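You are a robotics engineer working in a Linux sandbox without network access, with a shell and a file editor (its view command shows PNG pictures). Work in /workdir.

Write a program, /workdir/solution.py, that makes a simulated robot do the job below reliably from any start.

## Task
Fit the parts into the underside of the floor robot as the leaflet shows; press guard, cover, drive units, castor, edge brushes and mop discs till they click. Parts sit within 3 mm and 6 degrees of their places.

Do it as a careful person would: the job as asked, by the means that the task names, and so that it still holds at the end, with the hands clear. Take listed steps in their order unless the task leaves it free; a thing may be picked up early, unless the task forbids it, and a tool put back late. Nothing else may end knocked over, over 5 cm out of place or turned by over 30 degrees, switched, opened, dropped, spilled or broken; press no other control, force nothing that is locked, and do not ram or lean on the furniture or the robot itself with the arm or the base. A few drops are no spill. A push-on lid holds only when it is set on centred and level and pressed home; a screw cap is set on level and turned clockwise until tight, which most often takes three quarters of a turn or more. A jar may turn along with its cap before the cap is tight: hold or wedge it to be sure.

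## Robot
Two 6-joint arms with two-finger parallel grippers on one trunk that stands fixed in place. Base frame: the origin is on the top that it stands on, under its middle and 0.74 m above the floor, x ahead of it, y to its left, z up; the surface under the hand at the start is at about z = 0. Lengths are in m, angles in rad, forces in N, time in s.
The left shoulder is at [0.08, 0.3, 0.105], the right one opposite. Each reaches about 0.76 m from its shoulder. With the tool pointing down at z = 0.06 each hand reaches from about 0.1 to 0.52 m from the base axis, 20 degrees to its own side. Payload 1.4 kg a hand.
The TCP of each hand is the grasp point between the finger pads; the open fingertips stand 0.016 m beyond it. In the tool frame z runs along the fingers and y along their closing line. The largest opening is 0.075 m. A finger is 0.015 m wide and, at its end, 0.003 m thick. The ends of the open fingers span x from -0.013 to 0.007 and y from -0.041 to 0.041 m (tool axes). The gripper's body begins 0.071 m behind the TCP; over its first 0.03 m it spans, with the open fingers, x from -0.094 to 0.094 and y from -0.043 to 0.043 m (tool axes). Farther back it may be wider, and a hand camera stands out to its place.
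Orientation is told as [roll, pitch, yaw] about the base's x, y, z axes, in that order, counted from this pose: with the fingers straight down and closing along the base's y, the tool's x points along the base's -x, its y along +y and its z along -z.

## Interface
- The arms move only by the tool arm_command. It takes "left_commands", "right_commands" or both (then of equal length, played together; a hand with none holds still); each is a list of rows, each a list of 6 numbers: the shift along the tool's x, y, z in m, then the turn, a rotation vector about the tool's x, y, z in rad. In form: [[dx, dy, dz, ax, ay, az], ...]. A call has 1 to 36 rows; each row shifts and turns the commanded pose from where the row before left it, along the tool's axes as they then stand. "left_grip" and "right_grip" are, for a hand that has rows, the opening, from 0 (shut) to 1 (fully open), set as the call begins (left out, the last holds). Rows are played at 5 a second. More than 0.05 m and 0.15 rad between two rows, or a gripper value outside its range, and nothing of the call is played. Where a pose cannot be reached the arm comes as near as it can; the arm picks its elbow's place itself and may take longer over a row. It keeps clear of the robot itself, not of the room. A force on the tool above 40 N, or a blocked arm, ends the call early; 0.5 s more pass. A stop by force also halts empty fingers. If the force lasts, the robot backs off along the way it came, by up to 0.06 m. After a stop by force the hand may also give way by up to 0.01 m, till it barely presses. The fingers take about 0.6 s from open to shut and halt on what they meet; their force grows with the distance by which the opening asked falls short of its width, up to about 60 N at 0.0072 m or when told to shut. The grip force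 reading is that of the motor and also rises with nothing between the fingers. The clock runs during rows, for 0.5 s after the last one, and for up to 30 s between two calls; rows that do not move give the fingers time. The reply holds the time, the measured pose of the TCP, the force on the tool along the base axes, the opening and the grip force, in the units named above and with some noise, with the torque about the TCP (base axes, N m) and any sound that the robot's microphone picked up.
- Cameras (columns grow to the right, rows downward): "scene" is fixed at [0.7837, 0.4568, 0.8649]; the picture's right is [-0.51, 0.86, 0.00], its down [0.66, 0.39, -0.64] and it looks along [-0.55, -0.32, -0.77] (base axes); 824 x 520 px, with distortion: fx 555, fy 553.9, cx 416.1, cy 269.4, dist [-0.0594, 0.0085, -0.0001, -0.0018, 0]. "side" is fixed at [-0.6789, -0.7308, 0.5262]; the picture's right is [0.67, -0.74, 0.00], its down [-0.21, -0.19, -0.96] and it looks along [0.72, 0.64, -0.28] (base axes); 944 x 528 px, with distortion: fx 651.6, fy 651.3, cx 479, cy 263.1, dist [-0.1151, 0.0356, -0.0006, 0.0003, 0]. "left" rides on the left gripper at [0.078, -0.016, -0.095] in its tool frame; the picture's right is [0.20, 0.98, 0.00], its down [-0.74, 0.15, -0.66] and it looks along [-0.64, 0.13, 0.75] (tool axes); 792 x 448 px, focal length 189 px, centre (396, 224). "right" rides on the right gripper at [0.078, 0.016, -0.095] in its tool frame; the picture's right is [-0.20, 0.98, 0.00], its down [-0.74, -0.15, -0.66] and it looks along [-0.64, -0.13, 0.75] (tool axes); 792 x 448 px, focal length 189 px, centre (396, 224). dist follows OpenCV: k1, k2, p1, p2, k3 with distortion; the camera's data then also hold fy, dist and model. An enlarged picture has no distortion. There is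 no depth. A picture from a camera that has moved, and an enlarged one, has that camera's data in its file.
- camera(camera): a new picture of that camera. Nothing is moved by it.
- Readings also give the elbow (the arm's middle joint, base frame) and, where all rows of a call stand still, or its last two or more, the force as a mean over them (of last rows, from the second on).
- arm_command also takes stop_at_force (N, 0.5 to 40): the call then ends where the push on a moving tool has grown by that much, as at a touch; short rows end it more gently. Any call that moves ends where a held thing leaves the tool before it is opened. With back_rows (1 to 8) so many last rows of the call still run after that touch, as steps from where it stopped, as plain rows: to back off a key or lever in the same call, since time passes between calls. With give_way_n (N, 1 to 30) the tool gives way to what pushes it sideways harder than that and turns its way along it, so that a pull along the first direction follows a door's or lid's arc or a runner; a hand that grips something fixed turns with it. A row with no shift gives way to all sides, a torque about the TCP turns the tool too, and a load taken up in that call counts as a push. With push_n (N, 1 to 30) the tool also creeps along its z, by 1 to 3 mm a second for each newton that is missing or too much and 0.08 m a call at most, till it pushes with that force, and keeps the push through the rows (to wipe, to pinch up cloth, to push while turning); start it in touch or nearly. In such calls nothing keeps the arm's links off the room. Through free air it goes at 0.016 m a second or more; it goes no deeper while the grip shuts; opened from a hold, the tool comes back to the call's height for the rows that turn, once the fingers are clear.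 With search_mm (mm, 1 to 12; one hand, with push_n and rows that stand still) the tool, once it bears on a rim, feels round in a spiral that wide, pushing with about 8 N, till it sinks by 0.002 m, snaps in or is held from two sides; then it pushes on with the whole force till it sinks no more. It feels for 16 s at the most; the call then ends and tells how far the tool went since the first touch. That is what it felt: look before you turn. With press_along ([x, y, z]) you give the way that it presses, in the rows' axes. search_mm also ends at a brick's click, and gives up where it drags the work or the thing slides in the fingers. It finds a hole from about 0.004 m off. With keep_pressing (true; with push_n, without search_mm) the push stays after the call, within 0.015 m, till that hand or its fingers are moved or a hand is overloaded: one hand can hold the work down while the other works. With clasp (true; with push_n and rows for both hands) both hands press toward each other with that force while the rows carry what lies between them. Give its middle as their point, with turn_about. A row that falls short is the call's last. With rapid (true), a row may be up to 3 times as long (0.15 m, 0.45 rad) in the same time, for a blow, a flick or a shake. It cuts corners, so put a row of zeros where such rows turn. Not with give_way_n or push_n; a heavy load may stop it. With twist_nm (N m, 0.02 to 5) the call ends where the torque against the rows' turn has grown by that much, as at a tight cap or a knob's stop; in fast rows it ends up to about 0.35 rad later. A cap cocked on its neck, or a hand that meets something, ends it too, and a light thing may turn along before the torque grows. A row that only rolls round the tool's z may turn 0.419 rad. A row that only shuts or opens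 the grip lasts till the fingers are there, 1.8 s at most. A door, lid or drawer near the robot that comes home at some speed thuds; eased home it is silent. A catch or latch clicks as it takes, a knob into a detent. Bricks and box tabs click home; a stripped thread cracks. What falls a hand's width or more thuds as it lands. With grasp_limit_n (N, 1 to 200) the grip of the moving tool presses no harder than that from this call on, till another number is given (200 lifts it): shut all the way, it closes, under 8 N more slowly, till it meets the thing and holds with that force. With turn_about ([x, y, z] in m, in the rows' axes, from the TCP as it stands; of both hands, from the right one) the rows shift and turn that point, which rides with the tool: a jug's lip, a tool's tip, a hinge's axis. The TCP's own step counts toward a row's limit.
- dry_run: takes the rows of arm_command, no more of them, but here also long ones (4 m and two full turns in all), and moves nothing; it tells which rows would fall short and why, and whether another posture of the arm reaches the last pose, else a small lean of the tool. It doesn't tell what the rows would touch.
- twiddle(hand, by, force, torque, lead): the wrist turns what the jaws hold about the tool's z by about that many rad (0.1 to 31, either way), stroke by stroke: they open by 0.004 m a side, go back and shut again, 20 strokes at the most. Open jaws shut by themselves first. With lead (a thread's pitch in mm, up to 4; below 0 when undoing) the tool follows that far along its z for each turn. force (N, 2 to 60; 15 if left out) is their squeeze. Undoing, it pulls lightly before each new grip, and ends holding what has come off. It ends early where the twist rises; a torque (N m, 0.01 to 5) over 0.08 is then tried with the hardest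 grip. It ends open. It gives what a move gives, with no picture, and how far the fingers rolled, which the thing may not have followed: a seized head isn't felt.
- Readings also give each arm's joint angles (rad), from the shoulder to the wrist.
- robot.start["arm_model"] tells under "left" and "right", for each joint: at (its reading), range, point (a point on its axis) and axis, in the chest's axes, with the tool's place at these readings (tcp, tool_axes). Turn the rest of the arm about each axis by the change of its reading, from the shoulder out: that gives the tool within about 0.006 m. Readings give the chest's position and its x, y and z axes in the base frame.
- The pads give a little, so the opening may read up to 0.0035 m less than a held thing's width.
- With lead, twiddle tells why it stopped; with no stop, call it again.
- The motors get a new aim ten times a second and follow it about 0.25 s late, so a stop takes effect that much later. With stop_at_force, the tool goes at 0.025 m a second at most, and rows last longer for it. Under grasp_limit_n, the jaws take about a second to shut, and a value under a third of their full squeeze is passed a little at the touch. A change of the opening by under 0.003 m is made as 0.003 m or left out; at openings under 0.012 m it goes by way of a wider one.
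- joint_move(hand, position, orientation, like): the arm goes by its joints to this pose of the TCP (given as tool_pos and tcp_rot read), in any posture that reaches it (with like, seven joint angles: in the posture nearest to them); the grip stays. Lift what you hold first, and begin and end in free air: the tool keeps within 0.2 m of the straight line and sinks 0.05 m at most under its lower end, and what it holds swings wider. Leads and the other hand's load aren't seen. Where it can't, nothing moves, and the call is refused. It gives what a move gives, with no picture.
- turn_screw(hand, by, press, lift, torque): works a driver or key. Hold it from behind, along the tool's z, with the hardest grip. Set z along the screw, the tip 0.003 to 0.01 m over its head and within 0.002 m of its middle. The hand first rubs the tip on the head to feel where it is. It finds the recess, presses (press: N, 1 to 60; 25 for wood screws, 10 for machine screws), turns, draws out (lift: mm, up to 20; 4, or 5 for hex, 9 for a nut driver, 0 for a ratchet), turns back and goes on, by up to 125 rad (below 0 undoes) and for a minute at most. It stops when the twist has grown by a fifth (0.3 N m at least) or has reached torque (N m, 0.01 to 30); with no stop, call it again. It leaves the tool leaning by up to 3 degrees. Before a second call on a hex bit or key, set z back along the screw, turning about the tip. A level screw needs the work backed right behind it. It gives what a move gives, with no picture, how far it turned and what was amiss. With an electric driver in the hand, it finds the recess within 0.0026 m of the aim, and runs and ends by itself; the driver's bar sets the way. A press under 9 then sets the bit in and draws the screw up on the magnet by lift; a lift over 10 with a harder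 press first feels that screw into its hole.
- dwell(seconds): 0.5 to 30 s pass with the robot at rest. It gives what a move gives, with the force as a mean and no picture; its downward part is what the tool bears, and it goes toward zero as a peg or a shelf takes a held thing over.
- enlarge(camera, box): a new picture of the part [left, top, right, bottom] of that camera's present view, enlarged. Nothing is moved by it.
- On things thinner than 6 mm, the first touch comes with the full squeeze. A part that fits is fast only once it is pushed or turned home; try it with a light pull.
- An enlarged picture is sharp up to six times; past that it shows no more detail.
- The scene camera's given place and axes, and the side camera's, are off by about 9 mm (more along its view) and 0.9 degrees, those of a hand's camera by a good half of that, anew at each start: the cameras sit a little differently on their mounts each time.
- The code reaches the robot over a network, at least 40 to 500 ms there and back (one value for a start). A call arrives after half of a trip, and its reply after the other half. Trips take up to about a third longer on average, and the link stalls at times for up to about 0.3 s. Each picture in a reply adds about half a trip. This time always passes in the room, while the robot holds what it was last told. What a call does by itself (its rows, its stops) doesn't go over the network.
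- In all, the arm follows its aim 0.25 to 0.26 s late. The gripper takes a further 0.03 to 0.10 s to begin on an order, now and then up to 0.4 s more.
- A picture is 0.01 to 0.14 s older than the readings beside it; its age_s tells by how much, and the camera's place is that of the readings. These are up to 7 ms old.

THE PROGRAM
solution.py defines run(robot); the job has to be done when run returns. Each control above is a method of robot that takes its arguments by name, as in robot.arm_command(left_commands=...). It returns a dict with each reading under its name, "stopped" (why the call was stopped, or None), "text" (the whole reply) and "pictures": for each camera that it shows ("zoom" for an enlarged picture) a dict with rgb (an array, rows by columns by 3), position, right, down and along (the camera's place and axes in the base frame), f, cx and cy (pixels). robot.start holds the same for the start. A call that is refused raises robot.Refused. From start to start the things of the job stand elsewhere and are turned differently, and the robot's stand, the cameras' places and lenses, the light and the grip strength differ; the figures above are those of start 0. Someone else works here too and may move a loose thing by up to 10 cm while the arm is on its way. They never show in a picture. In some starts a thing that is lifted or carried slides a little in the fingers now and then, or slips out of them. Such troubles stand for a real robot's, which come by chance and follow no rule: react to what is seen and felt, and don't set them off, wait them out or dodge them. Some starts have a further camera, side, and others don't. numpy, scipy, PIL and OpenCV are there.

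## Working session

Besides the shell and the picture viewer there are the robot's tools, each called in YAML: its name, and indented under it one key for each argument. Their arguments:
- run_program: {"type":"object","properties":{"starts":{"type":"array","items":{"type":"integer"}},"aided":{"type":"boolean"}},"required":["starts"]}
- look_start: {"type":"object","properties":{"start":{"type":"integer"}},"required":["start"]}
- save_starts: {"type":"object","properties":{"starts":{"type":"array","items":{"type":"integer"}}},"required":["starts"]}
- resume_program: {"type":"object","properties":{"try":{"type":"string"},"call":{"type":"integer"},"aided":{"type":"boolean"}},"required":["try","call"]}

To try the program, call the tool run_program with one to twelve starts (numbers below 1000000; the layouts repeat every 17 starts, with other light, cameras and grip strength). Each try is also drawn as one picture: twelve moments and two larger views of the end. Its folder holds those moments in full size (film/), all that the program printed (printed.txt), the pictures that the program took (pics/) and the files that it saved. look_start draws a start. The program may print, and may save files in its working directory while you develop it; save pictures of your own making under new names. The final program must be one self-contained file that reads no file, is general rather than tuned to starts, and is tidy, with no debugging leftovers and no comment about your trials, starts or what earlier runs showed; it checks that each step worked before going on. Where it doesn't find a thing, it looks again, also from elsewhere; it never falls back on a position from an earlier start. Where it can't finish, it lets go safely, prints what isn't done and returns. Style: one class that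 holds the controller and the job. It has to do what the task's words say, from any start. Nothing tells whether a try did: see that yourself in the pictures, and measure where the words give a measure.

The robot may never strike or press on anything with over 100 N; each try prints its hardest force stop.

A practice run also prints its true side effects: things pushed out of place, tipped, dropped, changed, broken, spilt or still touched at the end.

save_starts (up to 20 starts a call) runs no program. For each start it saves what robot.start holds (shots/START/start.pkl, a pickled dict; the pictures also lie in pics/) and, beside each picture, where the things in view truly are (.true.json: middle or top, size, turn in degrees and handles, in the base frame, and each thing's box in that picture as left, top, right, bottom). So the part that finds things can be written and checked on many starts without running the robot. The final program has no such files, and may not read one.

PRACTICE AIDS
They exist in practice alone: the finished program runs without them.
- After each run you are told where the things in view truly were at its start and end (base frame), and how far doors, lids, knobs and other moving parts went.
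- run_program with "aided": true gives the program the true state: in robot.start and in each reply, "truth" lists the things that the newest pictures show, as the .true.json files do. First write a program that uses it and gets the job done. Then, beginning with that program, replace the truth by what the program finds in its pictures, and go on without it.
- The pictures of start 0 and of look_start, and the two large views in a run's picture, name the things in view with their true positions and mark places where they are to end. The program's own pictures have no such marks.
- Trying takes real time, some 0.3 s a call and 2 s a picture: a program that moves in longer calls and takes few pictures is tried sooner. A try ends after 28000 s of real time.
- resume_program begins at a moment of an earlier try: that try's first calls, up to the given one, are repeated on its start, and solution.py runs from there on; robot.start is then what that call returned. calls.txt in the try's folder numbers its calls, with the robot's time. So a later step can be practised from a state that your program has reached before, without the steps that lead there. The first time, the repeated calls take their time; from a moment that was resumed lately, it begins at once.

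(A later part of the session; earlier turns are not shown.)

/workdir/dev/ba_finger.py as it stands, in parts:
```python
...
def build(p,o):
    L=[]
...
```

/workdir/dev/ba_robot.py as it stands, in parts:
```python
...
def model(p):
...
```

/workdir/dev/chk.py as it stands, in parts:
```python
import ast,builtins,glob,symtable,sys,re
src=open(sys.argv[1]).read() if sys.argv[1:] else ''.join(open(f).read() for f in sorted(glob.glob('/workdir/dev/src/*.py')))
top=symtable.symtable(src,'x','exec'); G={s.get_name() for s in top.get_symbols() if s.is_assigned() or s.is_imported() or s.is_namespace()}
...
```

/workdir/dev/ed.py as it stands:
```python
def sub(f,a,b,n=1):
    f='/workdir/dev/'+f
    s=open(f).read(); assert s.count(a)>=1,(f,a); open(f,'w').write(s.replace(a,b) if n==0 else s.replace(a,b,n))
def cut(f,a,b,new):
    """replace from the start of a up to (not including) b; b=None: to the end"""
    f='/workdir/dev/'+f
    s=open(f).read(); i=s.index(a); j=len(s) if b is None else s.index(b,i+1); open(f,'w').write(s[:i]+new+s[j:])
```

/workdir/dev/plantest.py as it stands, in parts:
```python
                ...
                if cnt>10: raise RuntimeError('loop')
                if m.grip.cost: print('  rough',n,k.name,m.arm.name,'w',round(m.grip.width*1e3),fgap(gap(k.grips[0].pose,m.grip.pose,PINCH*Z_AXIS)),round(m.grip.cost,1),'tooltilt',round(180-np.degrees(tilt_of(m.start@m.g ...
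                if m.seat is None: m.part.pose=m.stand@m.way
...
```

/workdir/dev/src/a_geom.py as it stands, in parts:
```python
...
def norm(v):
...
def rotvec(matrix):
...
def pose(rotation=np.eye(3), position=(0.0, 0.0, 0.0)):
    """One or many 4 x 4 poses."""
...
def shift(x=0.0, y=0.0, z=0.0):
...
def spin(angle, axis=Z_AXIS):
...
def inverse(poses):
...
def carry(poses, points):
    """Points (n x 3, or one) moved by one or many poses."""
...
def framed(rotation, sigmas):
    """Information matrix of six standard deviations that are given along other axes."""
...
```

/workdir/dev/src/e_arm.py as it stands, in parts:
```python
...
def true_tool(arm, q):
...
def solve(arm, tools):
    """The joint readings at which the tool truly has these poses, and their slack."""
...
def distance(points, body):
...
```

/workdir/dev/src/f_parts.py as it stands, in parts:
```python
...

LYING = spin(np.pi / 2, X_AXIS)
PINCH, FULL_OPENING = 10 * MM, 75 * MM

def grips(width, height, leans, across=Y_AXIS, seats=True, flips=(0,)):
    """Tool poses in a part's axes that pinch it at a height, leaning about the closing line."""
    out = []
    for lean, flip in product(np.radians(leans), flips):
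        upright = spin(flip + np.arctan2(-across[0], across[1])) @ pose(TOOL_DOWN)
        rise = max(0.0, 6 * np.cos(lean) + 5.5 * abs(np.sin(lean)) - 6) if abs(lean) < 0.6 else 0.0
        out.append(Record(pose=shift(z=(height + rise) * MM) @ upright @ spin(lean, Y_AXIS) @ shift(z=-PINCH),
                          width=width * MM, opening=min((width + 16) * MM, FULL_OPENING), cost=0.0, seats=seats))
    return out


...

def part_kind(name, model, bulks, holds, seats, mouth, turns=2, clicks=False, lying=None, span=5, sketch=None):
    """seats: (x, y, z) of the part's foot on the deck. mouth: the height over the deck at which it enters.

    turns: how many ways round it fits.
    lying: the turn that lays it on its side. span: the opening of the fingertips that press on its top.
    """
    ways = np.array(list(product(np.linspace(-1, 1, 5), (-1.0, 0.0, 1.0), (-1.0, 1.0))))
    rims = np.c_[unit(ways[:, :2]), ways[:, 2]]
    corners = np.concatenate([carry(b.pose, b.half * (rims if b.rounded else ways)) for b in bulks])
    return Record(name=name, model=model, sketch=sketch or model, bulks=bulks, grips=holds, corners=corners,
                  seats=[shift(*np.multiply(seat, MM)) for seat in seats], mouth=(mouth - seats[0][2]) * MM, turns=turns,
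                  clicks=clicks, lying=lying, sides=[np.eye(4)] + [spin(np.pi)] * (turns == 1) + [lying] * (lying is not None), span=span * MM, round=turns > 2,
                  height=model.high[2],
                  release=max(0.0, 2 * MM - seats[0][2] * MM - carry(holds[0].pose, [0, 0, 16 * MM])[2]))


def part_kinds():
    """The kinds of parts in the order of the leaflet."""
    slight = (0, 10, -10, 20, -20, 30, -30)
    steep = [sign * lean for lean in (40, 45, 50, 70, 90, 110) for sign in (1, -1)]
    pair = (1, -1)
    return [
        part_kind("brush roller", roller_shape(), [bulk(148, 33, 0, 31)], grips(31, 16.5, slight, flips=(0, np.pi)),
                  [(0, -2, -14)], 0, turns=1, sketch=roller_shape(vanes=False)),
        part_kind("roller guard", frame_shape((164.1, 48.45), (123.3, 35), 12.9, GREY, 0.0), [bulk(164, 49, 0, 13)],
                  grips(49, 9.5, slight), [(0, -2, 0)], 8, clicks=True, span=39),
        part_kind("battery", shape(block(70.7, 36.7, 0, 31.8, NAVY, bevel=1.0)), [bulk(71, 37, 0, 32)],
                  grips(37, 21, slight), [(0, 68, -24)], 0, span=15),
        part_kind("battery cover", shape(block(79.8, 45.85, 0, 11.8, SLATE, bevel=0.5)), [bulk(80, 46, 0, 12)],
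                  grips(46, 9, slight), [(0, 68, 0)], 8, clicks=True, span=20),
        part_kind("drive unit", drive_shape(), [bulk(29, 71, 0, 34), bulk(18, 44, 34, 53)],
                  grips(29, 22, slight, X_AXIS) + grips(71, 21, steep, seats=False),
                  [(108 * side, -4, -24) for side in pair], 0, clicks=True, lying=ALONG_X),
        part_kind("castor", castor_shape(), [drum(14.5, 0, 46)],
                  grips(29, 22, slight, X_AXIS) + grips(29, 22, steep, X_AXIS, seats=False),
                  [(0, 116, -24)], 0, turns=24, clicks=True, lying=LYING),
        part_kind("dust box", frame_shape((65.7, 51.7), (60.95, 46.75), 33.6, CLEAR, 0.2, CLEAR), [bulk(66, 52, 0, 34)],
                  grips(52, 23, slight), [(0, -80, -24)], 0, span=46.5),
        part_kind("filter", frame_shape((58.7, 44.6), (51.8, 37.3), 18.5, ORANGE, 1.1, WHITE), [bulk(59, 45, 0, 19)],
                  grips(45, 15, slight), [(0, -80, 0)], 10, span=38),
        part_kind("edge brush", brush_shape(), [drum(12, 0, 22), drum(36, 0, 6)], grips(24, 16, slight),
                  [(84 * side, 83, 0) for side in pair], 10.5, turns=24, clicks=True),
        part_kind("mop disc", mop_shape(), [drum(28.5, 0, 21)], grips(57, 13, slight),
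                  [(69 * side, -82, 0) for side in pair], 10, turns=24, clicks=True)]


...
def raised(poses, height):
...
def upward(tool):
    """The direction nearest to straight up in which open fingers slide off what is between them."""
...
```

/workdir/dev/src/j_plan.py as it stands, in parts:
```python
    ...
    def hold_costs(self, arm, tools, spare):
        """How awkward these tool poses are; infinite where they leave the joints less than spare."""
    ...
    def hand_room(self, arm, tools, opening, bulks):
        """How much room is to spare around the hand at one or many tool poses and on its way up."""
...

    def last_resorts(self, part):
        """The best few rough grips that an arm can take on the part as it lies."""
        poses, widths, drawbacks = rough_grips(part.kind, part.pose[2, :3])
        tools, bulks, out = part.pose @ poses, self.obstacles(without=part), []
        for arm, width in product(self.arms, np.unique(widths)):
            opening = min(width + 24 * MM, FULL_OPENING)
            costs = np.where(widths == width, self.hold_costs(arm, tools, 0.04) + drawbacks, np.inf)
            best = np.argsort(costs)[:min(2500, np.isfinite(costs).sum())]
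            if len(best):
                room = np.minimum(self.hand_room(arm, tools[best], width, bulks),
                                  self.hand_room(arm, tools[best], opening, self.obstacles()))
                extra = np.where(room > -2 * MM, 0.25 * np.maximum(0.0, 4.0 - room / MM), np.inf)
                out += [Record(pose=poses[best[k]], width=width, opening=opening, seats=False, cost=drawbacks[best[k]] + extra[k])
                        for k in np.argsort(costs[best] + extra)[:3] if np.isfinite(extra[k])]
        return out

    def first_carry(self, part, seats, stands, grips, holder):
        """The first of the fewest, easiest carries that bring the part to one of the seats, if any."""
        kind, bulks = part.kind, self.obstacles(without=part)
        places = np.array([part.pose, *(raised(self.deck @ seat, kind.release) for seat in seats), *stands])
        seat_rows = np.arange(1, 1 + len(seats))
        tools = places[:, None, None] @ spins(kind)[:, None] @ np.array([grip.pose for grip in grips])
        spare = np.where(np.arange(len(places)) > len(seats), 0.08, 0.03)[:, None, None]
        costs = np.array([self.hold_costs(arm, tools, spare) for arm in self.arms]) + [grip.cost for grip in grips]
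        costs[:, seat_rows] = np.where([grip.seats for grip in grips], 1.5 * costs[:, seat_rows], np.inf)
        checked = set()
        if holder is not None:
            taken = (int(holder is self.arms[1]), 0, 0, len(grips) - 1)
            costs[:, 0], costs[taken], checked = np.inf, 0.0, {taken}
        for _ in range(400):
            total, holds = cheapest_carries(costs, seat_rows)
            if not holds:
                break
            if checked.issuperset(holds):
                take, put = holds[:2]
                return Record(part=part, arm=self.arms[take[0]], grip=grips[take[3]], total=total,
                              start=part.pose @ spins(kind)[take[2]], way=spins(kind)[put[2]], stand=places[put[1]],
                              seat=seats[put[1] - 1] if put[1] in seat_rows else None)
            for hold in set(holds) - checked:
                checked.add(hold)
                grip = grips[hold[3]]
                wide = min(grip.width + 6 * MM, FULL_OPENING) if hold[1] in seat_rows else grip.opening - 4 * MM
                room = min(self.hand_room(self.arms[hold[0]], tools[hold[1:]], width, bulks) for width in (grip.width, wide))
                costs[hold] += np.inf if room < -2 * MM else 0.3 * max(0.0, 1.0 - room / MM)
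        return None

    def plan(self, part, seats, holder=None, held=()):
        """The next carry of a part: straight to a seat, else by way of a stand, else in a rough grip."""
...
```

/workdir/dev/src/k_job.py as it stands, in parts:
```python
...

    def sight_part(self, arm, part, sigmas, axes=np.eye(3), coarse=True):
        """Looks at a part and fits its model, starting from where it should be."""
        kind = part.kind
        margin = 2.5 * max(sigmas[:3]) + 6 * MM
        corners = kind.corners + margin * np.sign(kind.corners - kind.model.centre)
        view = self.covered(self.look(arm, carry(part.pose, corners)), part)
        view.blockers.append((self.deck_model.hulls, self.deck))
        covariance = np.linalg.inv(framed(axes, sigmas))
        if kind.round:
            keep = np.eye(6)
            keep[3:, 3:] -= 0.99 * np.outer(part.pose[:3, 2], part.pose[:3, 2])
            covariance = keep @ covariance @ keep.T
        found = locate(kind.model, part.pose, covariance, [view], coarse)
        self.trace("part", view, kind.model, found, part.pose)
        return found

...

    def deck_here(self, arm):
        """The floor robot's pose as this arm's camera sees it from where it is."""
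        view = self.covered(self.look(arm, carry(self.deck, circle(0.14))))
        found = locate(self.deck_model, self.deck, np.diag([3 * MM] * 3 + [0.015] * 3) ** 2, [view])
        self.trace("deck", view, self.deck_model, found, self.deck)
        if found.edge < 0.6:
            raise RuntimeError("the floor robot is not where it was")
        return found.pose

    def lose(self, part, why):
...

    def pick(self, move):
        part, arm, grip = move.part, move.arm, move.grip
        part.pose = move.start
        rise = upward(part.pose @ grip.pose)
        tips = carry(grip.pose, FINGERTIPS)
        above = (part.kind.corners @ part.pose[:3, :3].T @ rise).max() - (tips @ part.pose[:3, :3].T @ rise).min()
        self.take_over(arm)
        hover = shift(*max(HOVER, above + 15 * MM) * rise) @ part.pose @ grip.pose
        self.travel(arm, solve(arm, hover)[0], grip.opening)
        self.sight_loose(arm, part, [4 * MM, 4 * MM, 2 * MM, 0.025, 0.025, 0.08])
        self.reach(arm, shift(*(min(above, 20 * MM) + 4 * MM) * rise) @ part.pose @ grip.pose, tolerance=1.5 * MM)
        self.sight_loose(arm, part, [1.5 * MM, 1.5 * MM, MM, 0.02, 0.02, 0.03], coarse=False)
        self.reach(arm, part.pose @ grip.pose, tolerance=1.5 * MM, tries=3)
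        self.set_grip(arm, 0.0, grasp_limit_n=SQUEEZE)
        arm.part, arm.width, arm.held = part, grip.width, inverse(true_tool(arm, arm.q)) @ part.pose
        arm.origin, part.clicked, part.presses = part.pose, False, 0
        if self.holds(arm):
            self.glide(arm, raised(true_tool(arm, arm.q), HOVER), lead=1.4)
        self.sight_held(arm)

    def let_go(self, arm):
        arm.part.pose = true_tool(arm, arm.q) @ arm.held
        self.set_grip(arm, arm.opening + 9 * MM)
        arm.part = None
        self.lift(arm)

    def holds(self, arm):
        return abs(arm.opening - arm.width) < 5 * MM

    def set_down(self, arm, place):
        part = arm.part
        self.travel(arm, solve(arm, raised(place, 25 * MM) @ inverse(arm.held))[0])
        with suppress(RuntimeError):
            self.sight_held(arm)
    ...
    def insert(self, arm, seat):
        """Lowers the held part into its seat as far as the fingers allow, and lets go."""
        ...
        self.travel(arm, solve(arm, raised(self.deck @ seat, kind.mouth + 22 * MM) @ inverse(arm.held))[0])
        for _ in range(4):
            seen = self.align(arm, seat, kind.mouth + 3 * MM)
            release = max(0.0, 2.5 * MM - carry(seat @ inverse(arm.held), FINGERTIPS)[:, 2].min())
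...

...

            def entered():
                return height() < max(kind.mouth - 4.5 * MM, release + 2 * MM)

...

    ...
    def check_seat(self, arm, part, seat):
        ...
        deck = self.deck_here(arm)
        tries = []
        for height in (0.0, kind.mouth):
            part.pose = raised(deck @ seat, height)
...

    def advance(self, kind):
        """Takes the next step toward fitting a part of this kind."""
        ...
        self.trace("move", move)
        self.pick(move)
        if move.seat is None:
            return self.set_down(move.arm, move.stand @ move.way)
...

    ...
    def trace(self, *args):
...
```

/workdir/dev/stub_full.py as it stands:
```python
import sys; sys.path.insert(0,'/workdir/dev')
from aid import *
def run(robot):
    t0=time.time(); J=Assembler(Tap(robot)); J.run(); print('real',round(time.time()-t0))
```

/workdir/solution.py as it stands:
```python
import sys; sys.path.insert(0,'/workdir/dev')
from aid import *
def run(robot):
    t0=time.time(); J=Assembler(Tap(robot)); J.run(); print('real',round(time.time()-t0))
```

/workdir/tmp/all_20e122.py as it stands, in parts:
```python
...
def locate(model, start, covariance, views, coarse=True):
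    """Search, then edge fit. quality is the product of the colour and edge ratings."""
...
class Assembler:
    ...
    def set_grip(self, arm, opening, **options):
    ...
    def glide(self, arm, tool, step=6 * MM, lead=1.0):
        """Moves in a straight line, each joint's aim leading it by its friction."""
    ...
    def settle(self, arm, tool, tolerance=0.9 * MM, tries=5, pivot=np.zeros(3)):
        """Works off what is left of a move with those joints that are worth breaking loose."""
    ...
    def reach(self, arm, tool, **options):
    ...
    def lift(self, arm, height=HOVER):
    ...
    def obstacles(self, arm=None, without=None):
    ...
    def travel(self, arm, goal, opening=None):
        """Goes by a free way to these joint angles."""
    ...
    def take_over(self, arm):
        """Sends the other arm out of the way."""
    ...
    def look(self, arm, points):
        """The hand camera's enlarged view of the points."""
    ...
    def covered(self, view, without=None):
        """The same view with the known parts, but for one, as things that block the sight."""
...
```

```bash
cd /workdir; cat > tmp/e1.py <<'EOF'
import sys; sys.path.insert(0,'/workdir/dev')
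from ed import *
cut('src/f_parts.py','def grips(','def part_kind(','''def grip_of(tool, width, leeway=8 * MM, cost=0.0, seats=False, snug=None):
    """A tool pose in a part's axes. snug: what becomes of it as the jaws square the part.

    leeway: the room on either side of the part between the open fingers. seats: whether it serves to fit the part.
    """
    opening = min(width + 2 * leeway, FULL_OPENING)
    return Record(pose=tool, snug=tool if snug is None else snug, width=width, opening=opening, seats=seats,
                  cost=cost + 0.4 * (opening - width < 6 * MM))


def grips(width, height, leans, frames=(np.eye(4),), seats=True):
    """Grips that pinch a part at a height (in mm) along the y of each frame, leaning about that line."""
    out = []
    for lean, frame in product(np.radians(leans), frames):
        rise = max(0.0, 6 * np.cos(lean) + 5.5 * abs(np.sin(lean)) - 6) if abs(lean) < 0.6 else 0.0
        tool = shift(z=(height + rise) * MM) @ frame @ pose(TOOL_DOWN) @ spin(lean, Y_AXIS) @ shift(z=-PINCH)
        out.append(grip_of(tool, width * MM, seats=seats))
    return out


def rough_grips(kind, up):
    """Arrays of grips that take a part askew, off centre or another way across."""
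    size, count = kind.model.high - kind.model.low, 12 if kind.round else 4
    frames = np.concatenate([spin(np.arange(count) * 2 * np.pi / count), [LYING, inverse(LYING)]])
    widths = np.abs(frames[:, :3, 1]) @ size
    widths[:count] = size[0] if kind.round else widths[:count]
    which, lean, roll, skew, offset, rise = np.array(list(product(
        np.flatnonzero(widths < 72 * MM), range(0, 360, 10), (0, 5, -5, 10, -10, 20, -20, 30, -30),
        (0, 12, -12, 24, -24), (0,) if kind.round else (0, 0.3, -0.3, 0.6, -0.6), (MM, 4 * MM)))).T
    frames, widths = frames[which.astype(int), :3, :3], widths[which.astype(int)].round(4)
    points = np.where(which[:, None] < count, carry(kind.grips[0].pose, PINCH * Z_AXIS), kind.model.centre)
    points = points + frames[:, :, 0] * size * offset[:, None] / 2 + np.outer(rise, up)
    poses, snug = (pose(frames @ TOOL_DOWN @ Rotation.from_euler("YXZ", angles, degrees=True).as_matrix(), points)
                   @ shift(z=-PINCH) for angles in (np.c_[lean, roll, skew], np.outer(lean, X_AXIS)))
    pads = [points + poses[:, :3, 1] * side * widths[:, None] / 2 for side in (1, -1)]
    keep = np.max([np.min([distance(pad, body) for body in kind.bulks], 0) for pad in pads], 0) < MM
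    costs = 1.0 + (roll / 25) ** 2 + (skew / 20) ** 2 + 2 * offset ** 2 + 30 * rise
    return Record(poses=poses[keep], snug=snug[keep], widths=widths[keep], costs=costs[keep])


''')
sub('src/f_parts.py','LYING = spin(np.pi / 2, X_AXIS)','LYING, CROSSWISE = spin(np.pi / 2, X_AXIS), [spin(-np.pi / 2)]')
sub('src/f_parts.py','flips=(0, np.pi))','spin([0, np.pi]))')
sub('src/f_parts.py','''grips(29, 22, slight, X_AXIS) + grips(71, 21, steep, seats=False),''','''grips(29, 22, slight, CROSSWISE) + grips(71, 21, steep, seats=False)
                  + grips(52.5, 26, (70, 90, 110, -70, -90, -110), [LYING], seats=False),''')
sub('src/f_parts.py','grips(29, 22, slight, X_AXIS) + grips(29, 22, steep, X_AXIS, seats=False)','grips(29, 22, slight, CROSSWISE) + grips(29, 22, steep, CROSSWISE, seats=False)')
cut('src/j_plan.py','    def last_resorts(','    def first_carry','''    def last_resorts(self, part):
        """The best few rough grips that an arm can take on the part as it lies."""
        rough, out = rough_grips(part.kind, part.pose[2, :3]), []
        tools = part.pose @ rough.poses
        for arm in self.arms:
            costs = self.hold_costs(arm, tools, 0.04) + rough.costs
            for width in np.unique(rough.widths[np.isfinite(costs)]):
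                best = np.flatnonzero(np.isfinite(costs) & (rough.widths == width))
                best = best[np.argsort(costs[best])[:2500]]
                room = np.minimum(self.hand_room(arm, tools[best], width, self.obstacles(without=part)),
                                  self.hand_room(arm, tools[best], min(width + 24 * MM, FULL_OPENING), self.obstacles()))
                extra = np.where(room > -2 * MM, 0.25 * np.maximum(0.0, 4.0 - room / MM), np.inf)
                out += [grip_of(rough.poses[best[k]], width, 12 * MM, rough.costs[best[k]] + extra[k], snug=rough.snug[best[k]])
                        for k in np.argsort(costs[best] + extra)[:3] if np.isfinite(extra[k])]
        return out

''')
cut('src/k_job.py','    def sight_part(','    def deck_here','''    def sight_part(self, arm, part, guesses, axes=np.eye(3)):
        """Looks at a part and fits its model, from one guess (a pose and its sigmas) after another."""
        kind, fits = part.kind, []
        for start, sigmas in guesses:
            margin = 2.5 * max(sigmas[:3]) + 6 * MM
            corners = kind.corners + margin * np.sign(kind.corners - kind.model.centre)
            view = self.covered(self.look(arm, carry(start, corners)), part)
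            view.blockers.append((self.deck_model.hulls, self.deck))
            keep = np.eye(6)
            keep[3:, 3:] -= 0.99 * kind.round * np.outer(start[:3, 2], start[:3, 2])
            fits.append(locate(kind.model, start, keep @ np.linalg.inv(framed(axes, sigmas)) @ keep.T, [view]))
            self.trace("part", view, kind.model, fits[-1], start)
            if fits[-1].edge > 0.7 and fits[-1].quality > SEEN:
                break
        fits = [found for found in fits if found.edge > 0.56 and found.quality > SEEN]
        return max(fits, key=lambda found: found.edge * found.quality).pose if fits else None

    def sight_loose(self, arm, part, doubt):
        sigmas = [[4 * MM * k, 4 * MM * k, 2 * MM * k ** 0.5, 0.025 * k, 0.025 * k, 0.08 * k] for k in (doubt, 2.5 * doubt)]
        place = self.sight_part(arm, part, [(part.pose, each) for each in sigmas])
        if place is None:
            self.lose(part, "is not where it was")
        part.pose = place

    def sight_held(self, arm, or_else=()):
        """Measures how the held part sits in the fingers."""
        part, tool = arm.part, true_tool(arm, arm.q)
        part.pose = tool @ arm.held
        guesses = [(part.pose, [2 * MM, 0.6 * MM, 2.5 * MM, 0.02, 0.06, 0.02]),
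                   *((tool @ held, [3 * MM, 1.5 * MM, 3 * MM, 0.12, 0.1, 0.12]) for held in or_else),
                   (part.pose, [6 * MM, MM, 6 * MM, 0.06, 0.25, 0.06])]
        place = self.sight_part(arm, part, guesses, tool[:3, :3]) if self.holds(arm) else None
        if place is None:
            raise RuntimeError(f"the {part.kind.name} is not held as it should be")
        part.pose, arm.held = place, inverse(tool) @ place

''')
cut('src/k_job.py','    def pick(','    def let_go','''    def pick(self, move):
        """Takes the part up, unless a close look shows that it lies otherwise than was planned for."""
        part, arm, grip = move.part, move.arm, move.grip
        part.pose = move.start
        rise = upward(part.pose @ grip.pose)
        above = (carry(part.pose, part.kind.corners) @ rise).max() - (carry(part.pose @ grip.pose, FINGERTIPS) @ rise).min()
        self.take_over(arm)
        self.travel(arm, solve(arm, shift(*max(HOVER, above + 15 * MM) * rise) @ part.pose @ grip.pose)[0], grip.opening)
        self.sight_loose(arm, part, 1.0)
        if norm(gap(move.start, part.pose, part.kind.model.centre) * [1, 1, 1, 0.05, 0.05, 0.05]) > 12 * MM:
            return False
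        close, leeway = shift(*(min(above, 22 * MM) + 4 * MM) * rise), (grip.opening - grip.width) / 2
        for _ in range(4):
            self.reach(arm, close @ part.pose @ grip.pose, tolerance=min(1.5 * MM, leeway / 3))
            self.sight_loose(arm, part, 0.4)
            if abs((inverse(true_tool(arm, arm.q)) @ close @ part.pose @ grip.pose)[1, 3]) < leeway / 3:
                break
        self.glide(arm, part.pose @ grip.pose)
        if gap(part.pose @ grip.pose, true_tool(arm, arm.q))[:3] @ rise > 7 * MM:
            self.lift(arm, 25 * MM)
            raise RuntimeError(f"the fingers do not get around the {part.kind.name}")
        self.settle(arm, part.pose @ grip.pose, tolerance=1.5 * MM, tries=3)
        self.set_grip(arm, 0.0, grasp_limit_n=SQUEEZE)
        off = inverse(part.pose @ grip.pose) @ true_tool(arm, arm.q)
        off = pose(rot(rotvec(off[:3, :3]) * Y_AXIS), off[:3, 3] * [1, 0, 1])
        arm.part, arm.width, arm.held = part, grip.width, inverse(grip.snug @ off)
        arm.origin, part.clicked, part.presses = part.pose, False, 0
        if self.holds(arm):
            self.glide(arm, raised(true_tool(arm, arm.q), HOVER), lead=1.4)
        self.sight_held(arm, [inverse(grip.pose @ off)])
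        return True

''')
sub('src/k_job.py','return abs(arm.opening - arm.width) < 5 * MM','return arm.opening > arm.width - 5 * MM')
sub('src/k_job.py','for _ in range(4):\n            seen = self.align','for _ in range(6):\n            seen = self.align')
sub('src/k_job.py','return height() < max(kind.mouth','return self.clicked or height() < max(kind.mouth')
cut('src/k_job.py','        tries = []\n        for height in','    def advance','''        place = self.sight_part(arm, part, [
            (raised(deck @ seat, height), [1.5 * MM, 1.5 * MM, 2 * MM + height / 3] + [0.02 + 4 * height] * 2 + [0.02])
            for height in (0.0, kind.mouth)])
        if place is None and not part.clicked:
            self.lose(part, "is not in its place")
        part.pose = self.deck @ (seat if place is None else inverse(deck) @ place)
        miss = gap(self.deck @ seat, part.pose, kind.model.centre)
        self.trace("seated", miss)
        if part.clicked or (norm(miss[:3]) < 2.3 * MM and norm(miss[3:5]) < 0.07 and (not kind.clicks or part.presses > 1)):
            part.seat, part.pose = seat, self.deck @ seat

''')
sub('src/k_job.py','''        self.pick(move)
        if move.seat is None:''','''        if not self.pick(move):
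            return
        grip = grip_of(inverse(move.arm.held), move.grip.width)
        slid = norm(gap(move.grip.pose, grip.pose, PINCH * Z_AXIS) * [1, 1, 1, 0.05, 0.05, 0.05])
        if slid > 6 * MM:
            grip.seats = move.grip.seats and slid < 15 * MM
            move = self.plan(move.part, seats, move.arm, [grip])
            self.trace("move", move)
        if move.seat is None:''')
EOF
python tmp/e1.py; python dev/chk.py; python dev/plantest.py 0 2 4 6 8 10 12 14 16 & python dev/plantest.py 1 3 5 7 9 11 13 15; wait
```

```text
unknown attrs set() unused {'swing', 'Assembler', 'misfit', 'section'} lines 1792 long 25
  rough 0 drive unit left w 71 [ 0.   0.  -1.  35.2 35.2 84.9] 0.4 tooltilt 45 to [120.  80.   0.   0.   0. 160.]
0 1 1 1 1 4 2 1 1 2 2 5 s
  rough 1 brush roller left w 32 [ 0.  -0.1  1.  10.   0.   0. ] 1.2 tooltilt 3 to [120. -80.   0.   0.   0. -80.]
  rough 1 drive unit right w 71 [ 0.   0.  -1.  35.2 35.2 84.9] 0.4 tooltilt 45 to [120. -80.   0.   0.   0.  20.]
1 2 1 1 1 4 3 1 1 2 2 11 s
  rough 2 drive unit left w 71 [ 0.   0.  -1.  35.2 35.2 84.9] 0.4 tooltilt 45 to [120.  80.   0.   0.   0. 160.]
2 1 1 1 1 4 3 1 1 2 2 8 s
  rough 3 drive unit right w 71 [  0.    0.   -1.  -35.2 -35.2  84.9] 0.4 tooltilt 45 to [120.  80.   0.   0.   0.  80.]
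3 2 1 1 1 3 3 1 1 2 2 7 s
  rough 4 battery cover left w 46 [  0.    0.    1.    3.9  10.5 -12.4] 2.6 tooltilt 11 to [360. 360.  12.   0.   0. 100.]
  rough 4 drive unit left w 71 [ 0.   0.  -1.  35.2 35.2 84.9] 0.4 tooltilt 45 to [120.  80.   0.   0.   0. 160.]
4 1 1 1 2 4 2 1 1 2 3 8 s
  rough 5 drive unit right w 71 [ 0.   0.  -1.  35.2 35.2 84.9] 0.4 tooltilt 45 to [120. -80.   0.   0.   0.  20.]
  rough 5 castor right w 46 [   0.     1.     0.9 -102.4   47.7   93.8] 1.1 tooltilt 40 to [ 120.  -142.9   14.3    0.   127.3  127.3]
5 1 1 1 1 4 3 1 1 2 2 12 s
  rough 6 brush roller left w 33 [  -0.1   -0.1    1.    15.6   15.6 -177.8] 1.2 tooltilt 7 to [120. 120.   0.   0.   0.  80.]
  rough 6 drive unit left w 71 [ 0.   0.  -1.  35.2 35.2 84.9] 0.4 tooltilt 45 to [270. 400.  12.   0.   0. 140.]
  rough 6 drive unit right w 71 [ 0.   0.  -1.  69.3 69.3 69.3] 0.4 tooltilt 0 to [ 270.  -133.8   26.4   69.3   69.3  -69.3]
  rough 6 drive unit right w 71 [  0.    0.   -1.  -35.2 -35.2  84.9] 0.4 tooltilt 45 to [120.  80.   0.   0.   0.  80.]
6 2 1 1 1 6 3 1 1 2 2 18 s
  rough 7 drive unit right w 71 [ 0.   0.  -1.  35.2 35.2 84.9] 0.4 tooltilt 45 to [120. -80.   0.   0.   0.  20.]
  rough 7 drive unit right w 71 [ 0.   0.  -1.  35.2 35.2 84.9] 0.4 tooltilt 45 to [120. -80.   0.   0.   0.  20.]
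  rough 7 filter right w 59 [  0.2   0.3   0.9 -15.7 -15.7 -89. ] 1.0 tooltilt 9 to [120. -80.   0.   0.   0. 120.]
7 2 1 1 1 5 3 1 2 2 2 13 s
  rough 8 drive unit left w 71 [ 0.   0.  -1.  35.2 35.2 84.9] 0.4 tooltilt 45 to [120.  80.   0.   0.   0. 160.]
  rough 8 drive unit left w 71 [ 0.   0.  -1.  35.2 35.2 84.9] 0.4 tooltilt 45 to [120.  80.   0.   0.   0. 160.]
8 2 1 1 1 6 3 1 1 2 2 11 s
  rough 9 drive unit left w 71 [ 0.   0.  -1.  35.2 35.2 84.9] 0.4 tooltilt 45 to [270. 400.  12.   0.   0. 140.]
  rough 9 drive unit right w 71 [ 0.   0.  -1.  35.2 35.2 84.9] 0.4 tooltilt 45 to [ 120. -120.    0.    0.    0.    0.]
9 1 1 1 1 4 2 1 1 2 2 8 s
  rough 10 drive unit right w 71 [  0.    0.   -1.  -83.7 -83.7  58.6] 0.4 tooltilt 20 to [ 120.  -106.3   14.4  -69.3   69.3   69.3]
  rough 10 drive unit left w 71 [ 0.   0.  -1.  35.2 35.2 84.9] 0.4 tooltilt 45 to [240. -40.  12.   0.   0.   0.]
10 1 1 1 1 4 2 1 1 2 2 4 s
  rough 11 brush roller left w 33 [  -0.1   -0.1    1.    45.8   14.9 -170.8] 1.2 tooltilt 27 to [450. 440.  12.   0.   0.  80.]
  rough 11 drive unit right w 71 [  0.    0.   -1.  -35.2 -35.2  84.9] 0.4 tooltilt 45 to [120.  80.   0.   0.   0.  80.]
11 2 1 1 1 3 3 1 1 2 2 8 s
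  rough 12 drive unit right w 71 [ 0.   0.  -1.  35.2 35.2 84.9] 0.4 tooltilt 45 to [120. -80.   0.   0.   0.  20.]
12 2 1 1 1 4 3 1 1 2 2 16 s
  rough 13 drive unit left w 71 [ 0.   0.  -1.  35.2 35.2 84.9] 0.4 tooltilt 45 to [210. 480.  12.   0.   0. 160.]
  rough 13 drive unit right w 71 [  0.    0.   -1.  -83.7 -83.7  58.6] 0.4 tooltilt 20 to [ 120.  -106.3   14.4  -69.3   69.3   69.3]
  rough 13 drive unit left w 71 [ 0.   0.  -1.  35.2 35.2 84.9] 0.4 tooltilt 45 to [120.  80.   0.   0.   0. 160.]
13 1 1 1 1 6 2 1 1 2 2 13 s
  rough 14 drive unit right w 71 [  0.    0.   -1.  -35.2 -35.2  84.9] 0.4 tooltilt 45 to [120.  80.   0.   0.   0.  80.]
14 1 1 1 1 3 2 1 1 2 2 4 s
  rough 15 drive unit right w 71 [  0.    0.   -1.  -35.2 -35.2  84.9] 0.4 tooltilt 45 to [120. 120.   0.   0.   0. 140.]
  rough 15 drive unit left w 71 [ 0.   0.  -1.  35.2 35.2 84.9] 0.4 tooltilt 45 to [270. 400.  12.   0.   0. 140.]
15 1 1 1 1 5 2 1 1 2 2 5 s
  rough 16 brush roller left w 33 [   0.2    0.2    1.   -45.8  -14.9 -170.8] 1.2 tooltilt 18 to [120. 120.   0.   0.   0.  60.]
  rough 16 drive unit right w 71 [ 0.   0.  -1.  35.2 35.2 84.9] 0.4 tooltilt 45 to [120. -80.   0.   0.   0.  20.]
  rough 16 drive unit right w 52 [  -1.     0.     4.2  105.    28.1 -114.6] 1.1 tooltilt 30 to [ 236.2 -480.    26.4 -127.3    0.   127.3]
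  rough 16 drive unit right w 71 [ 0.   0.  -1.  35.2 35.2 84.9] 0.4 tooltilt 45 to [120. -80.   0.   0.   0.  20.]
16 2 1 1 1 6 3 1 1 2 2 23 s
```

```bash
cd /workdir; sed -i "s/if m.grip.cost: print/if m.grip.cost>.5: print/" dev/plantest.py; cp dev/stub_full.py solution.py
cat > dev/lv.sh <<'EOF'
#!/bin/bash
# compact view of a run's log: lv.sh run [all]
f=/workdir/runs/$1/log.txt
if [ -z "$2" ]; then grep -E "^>>|left the|stopped|force|thud|refus" $f | grep -vE "patch|found" | sed 's/  */ /g; s/arm_command [a-z_]*=[0-9]*//g; s/grip \[[^]]*\] cost 0.0 //; s/\. / /g' | cut -c1-170
else grep -E "^ ?>|heard|left the" $f | grep -vE "patch|found" | cut -c1-150 | awk '/^>>/{printf "\n"} {printf "%s | ",$0}' | sed 's/  */ /g; s/arm_command [a-z_]*=[0-9]*//g'; fi
EOF
chmod +x dev/lv.sh
```

```text
(no output)
```

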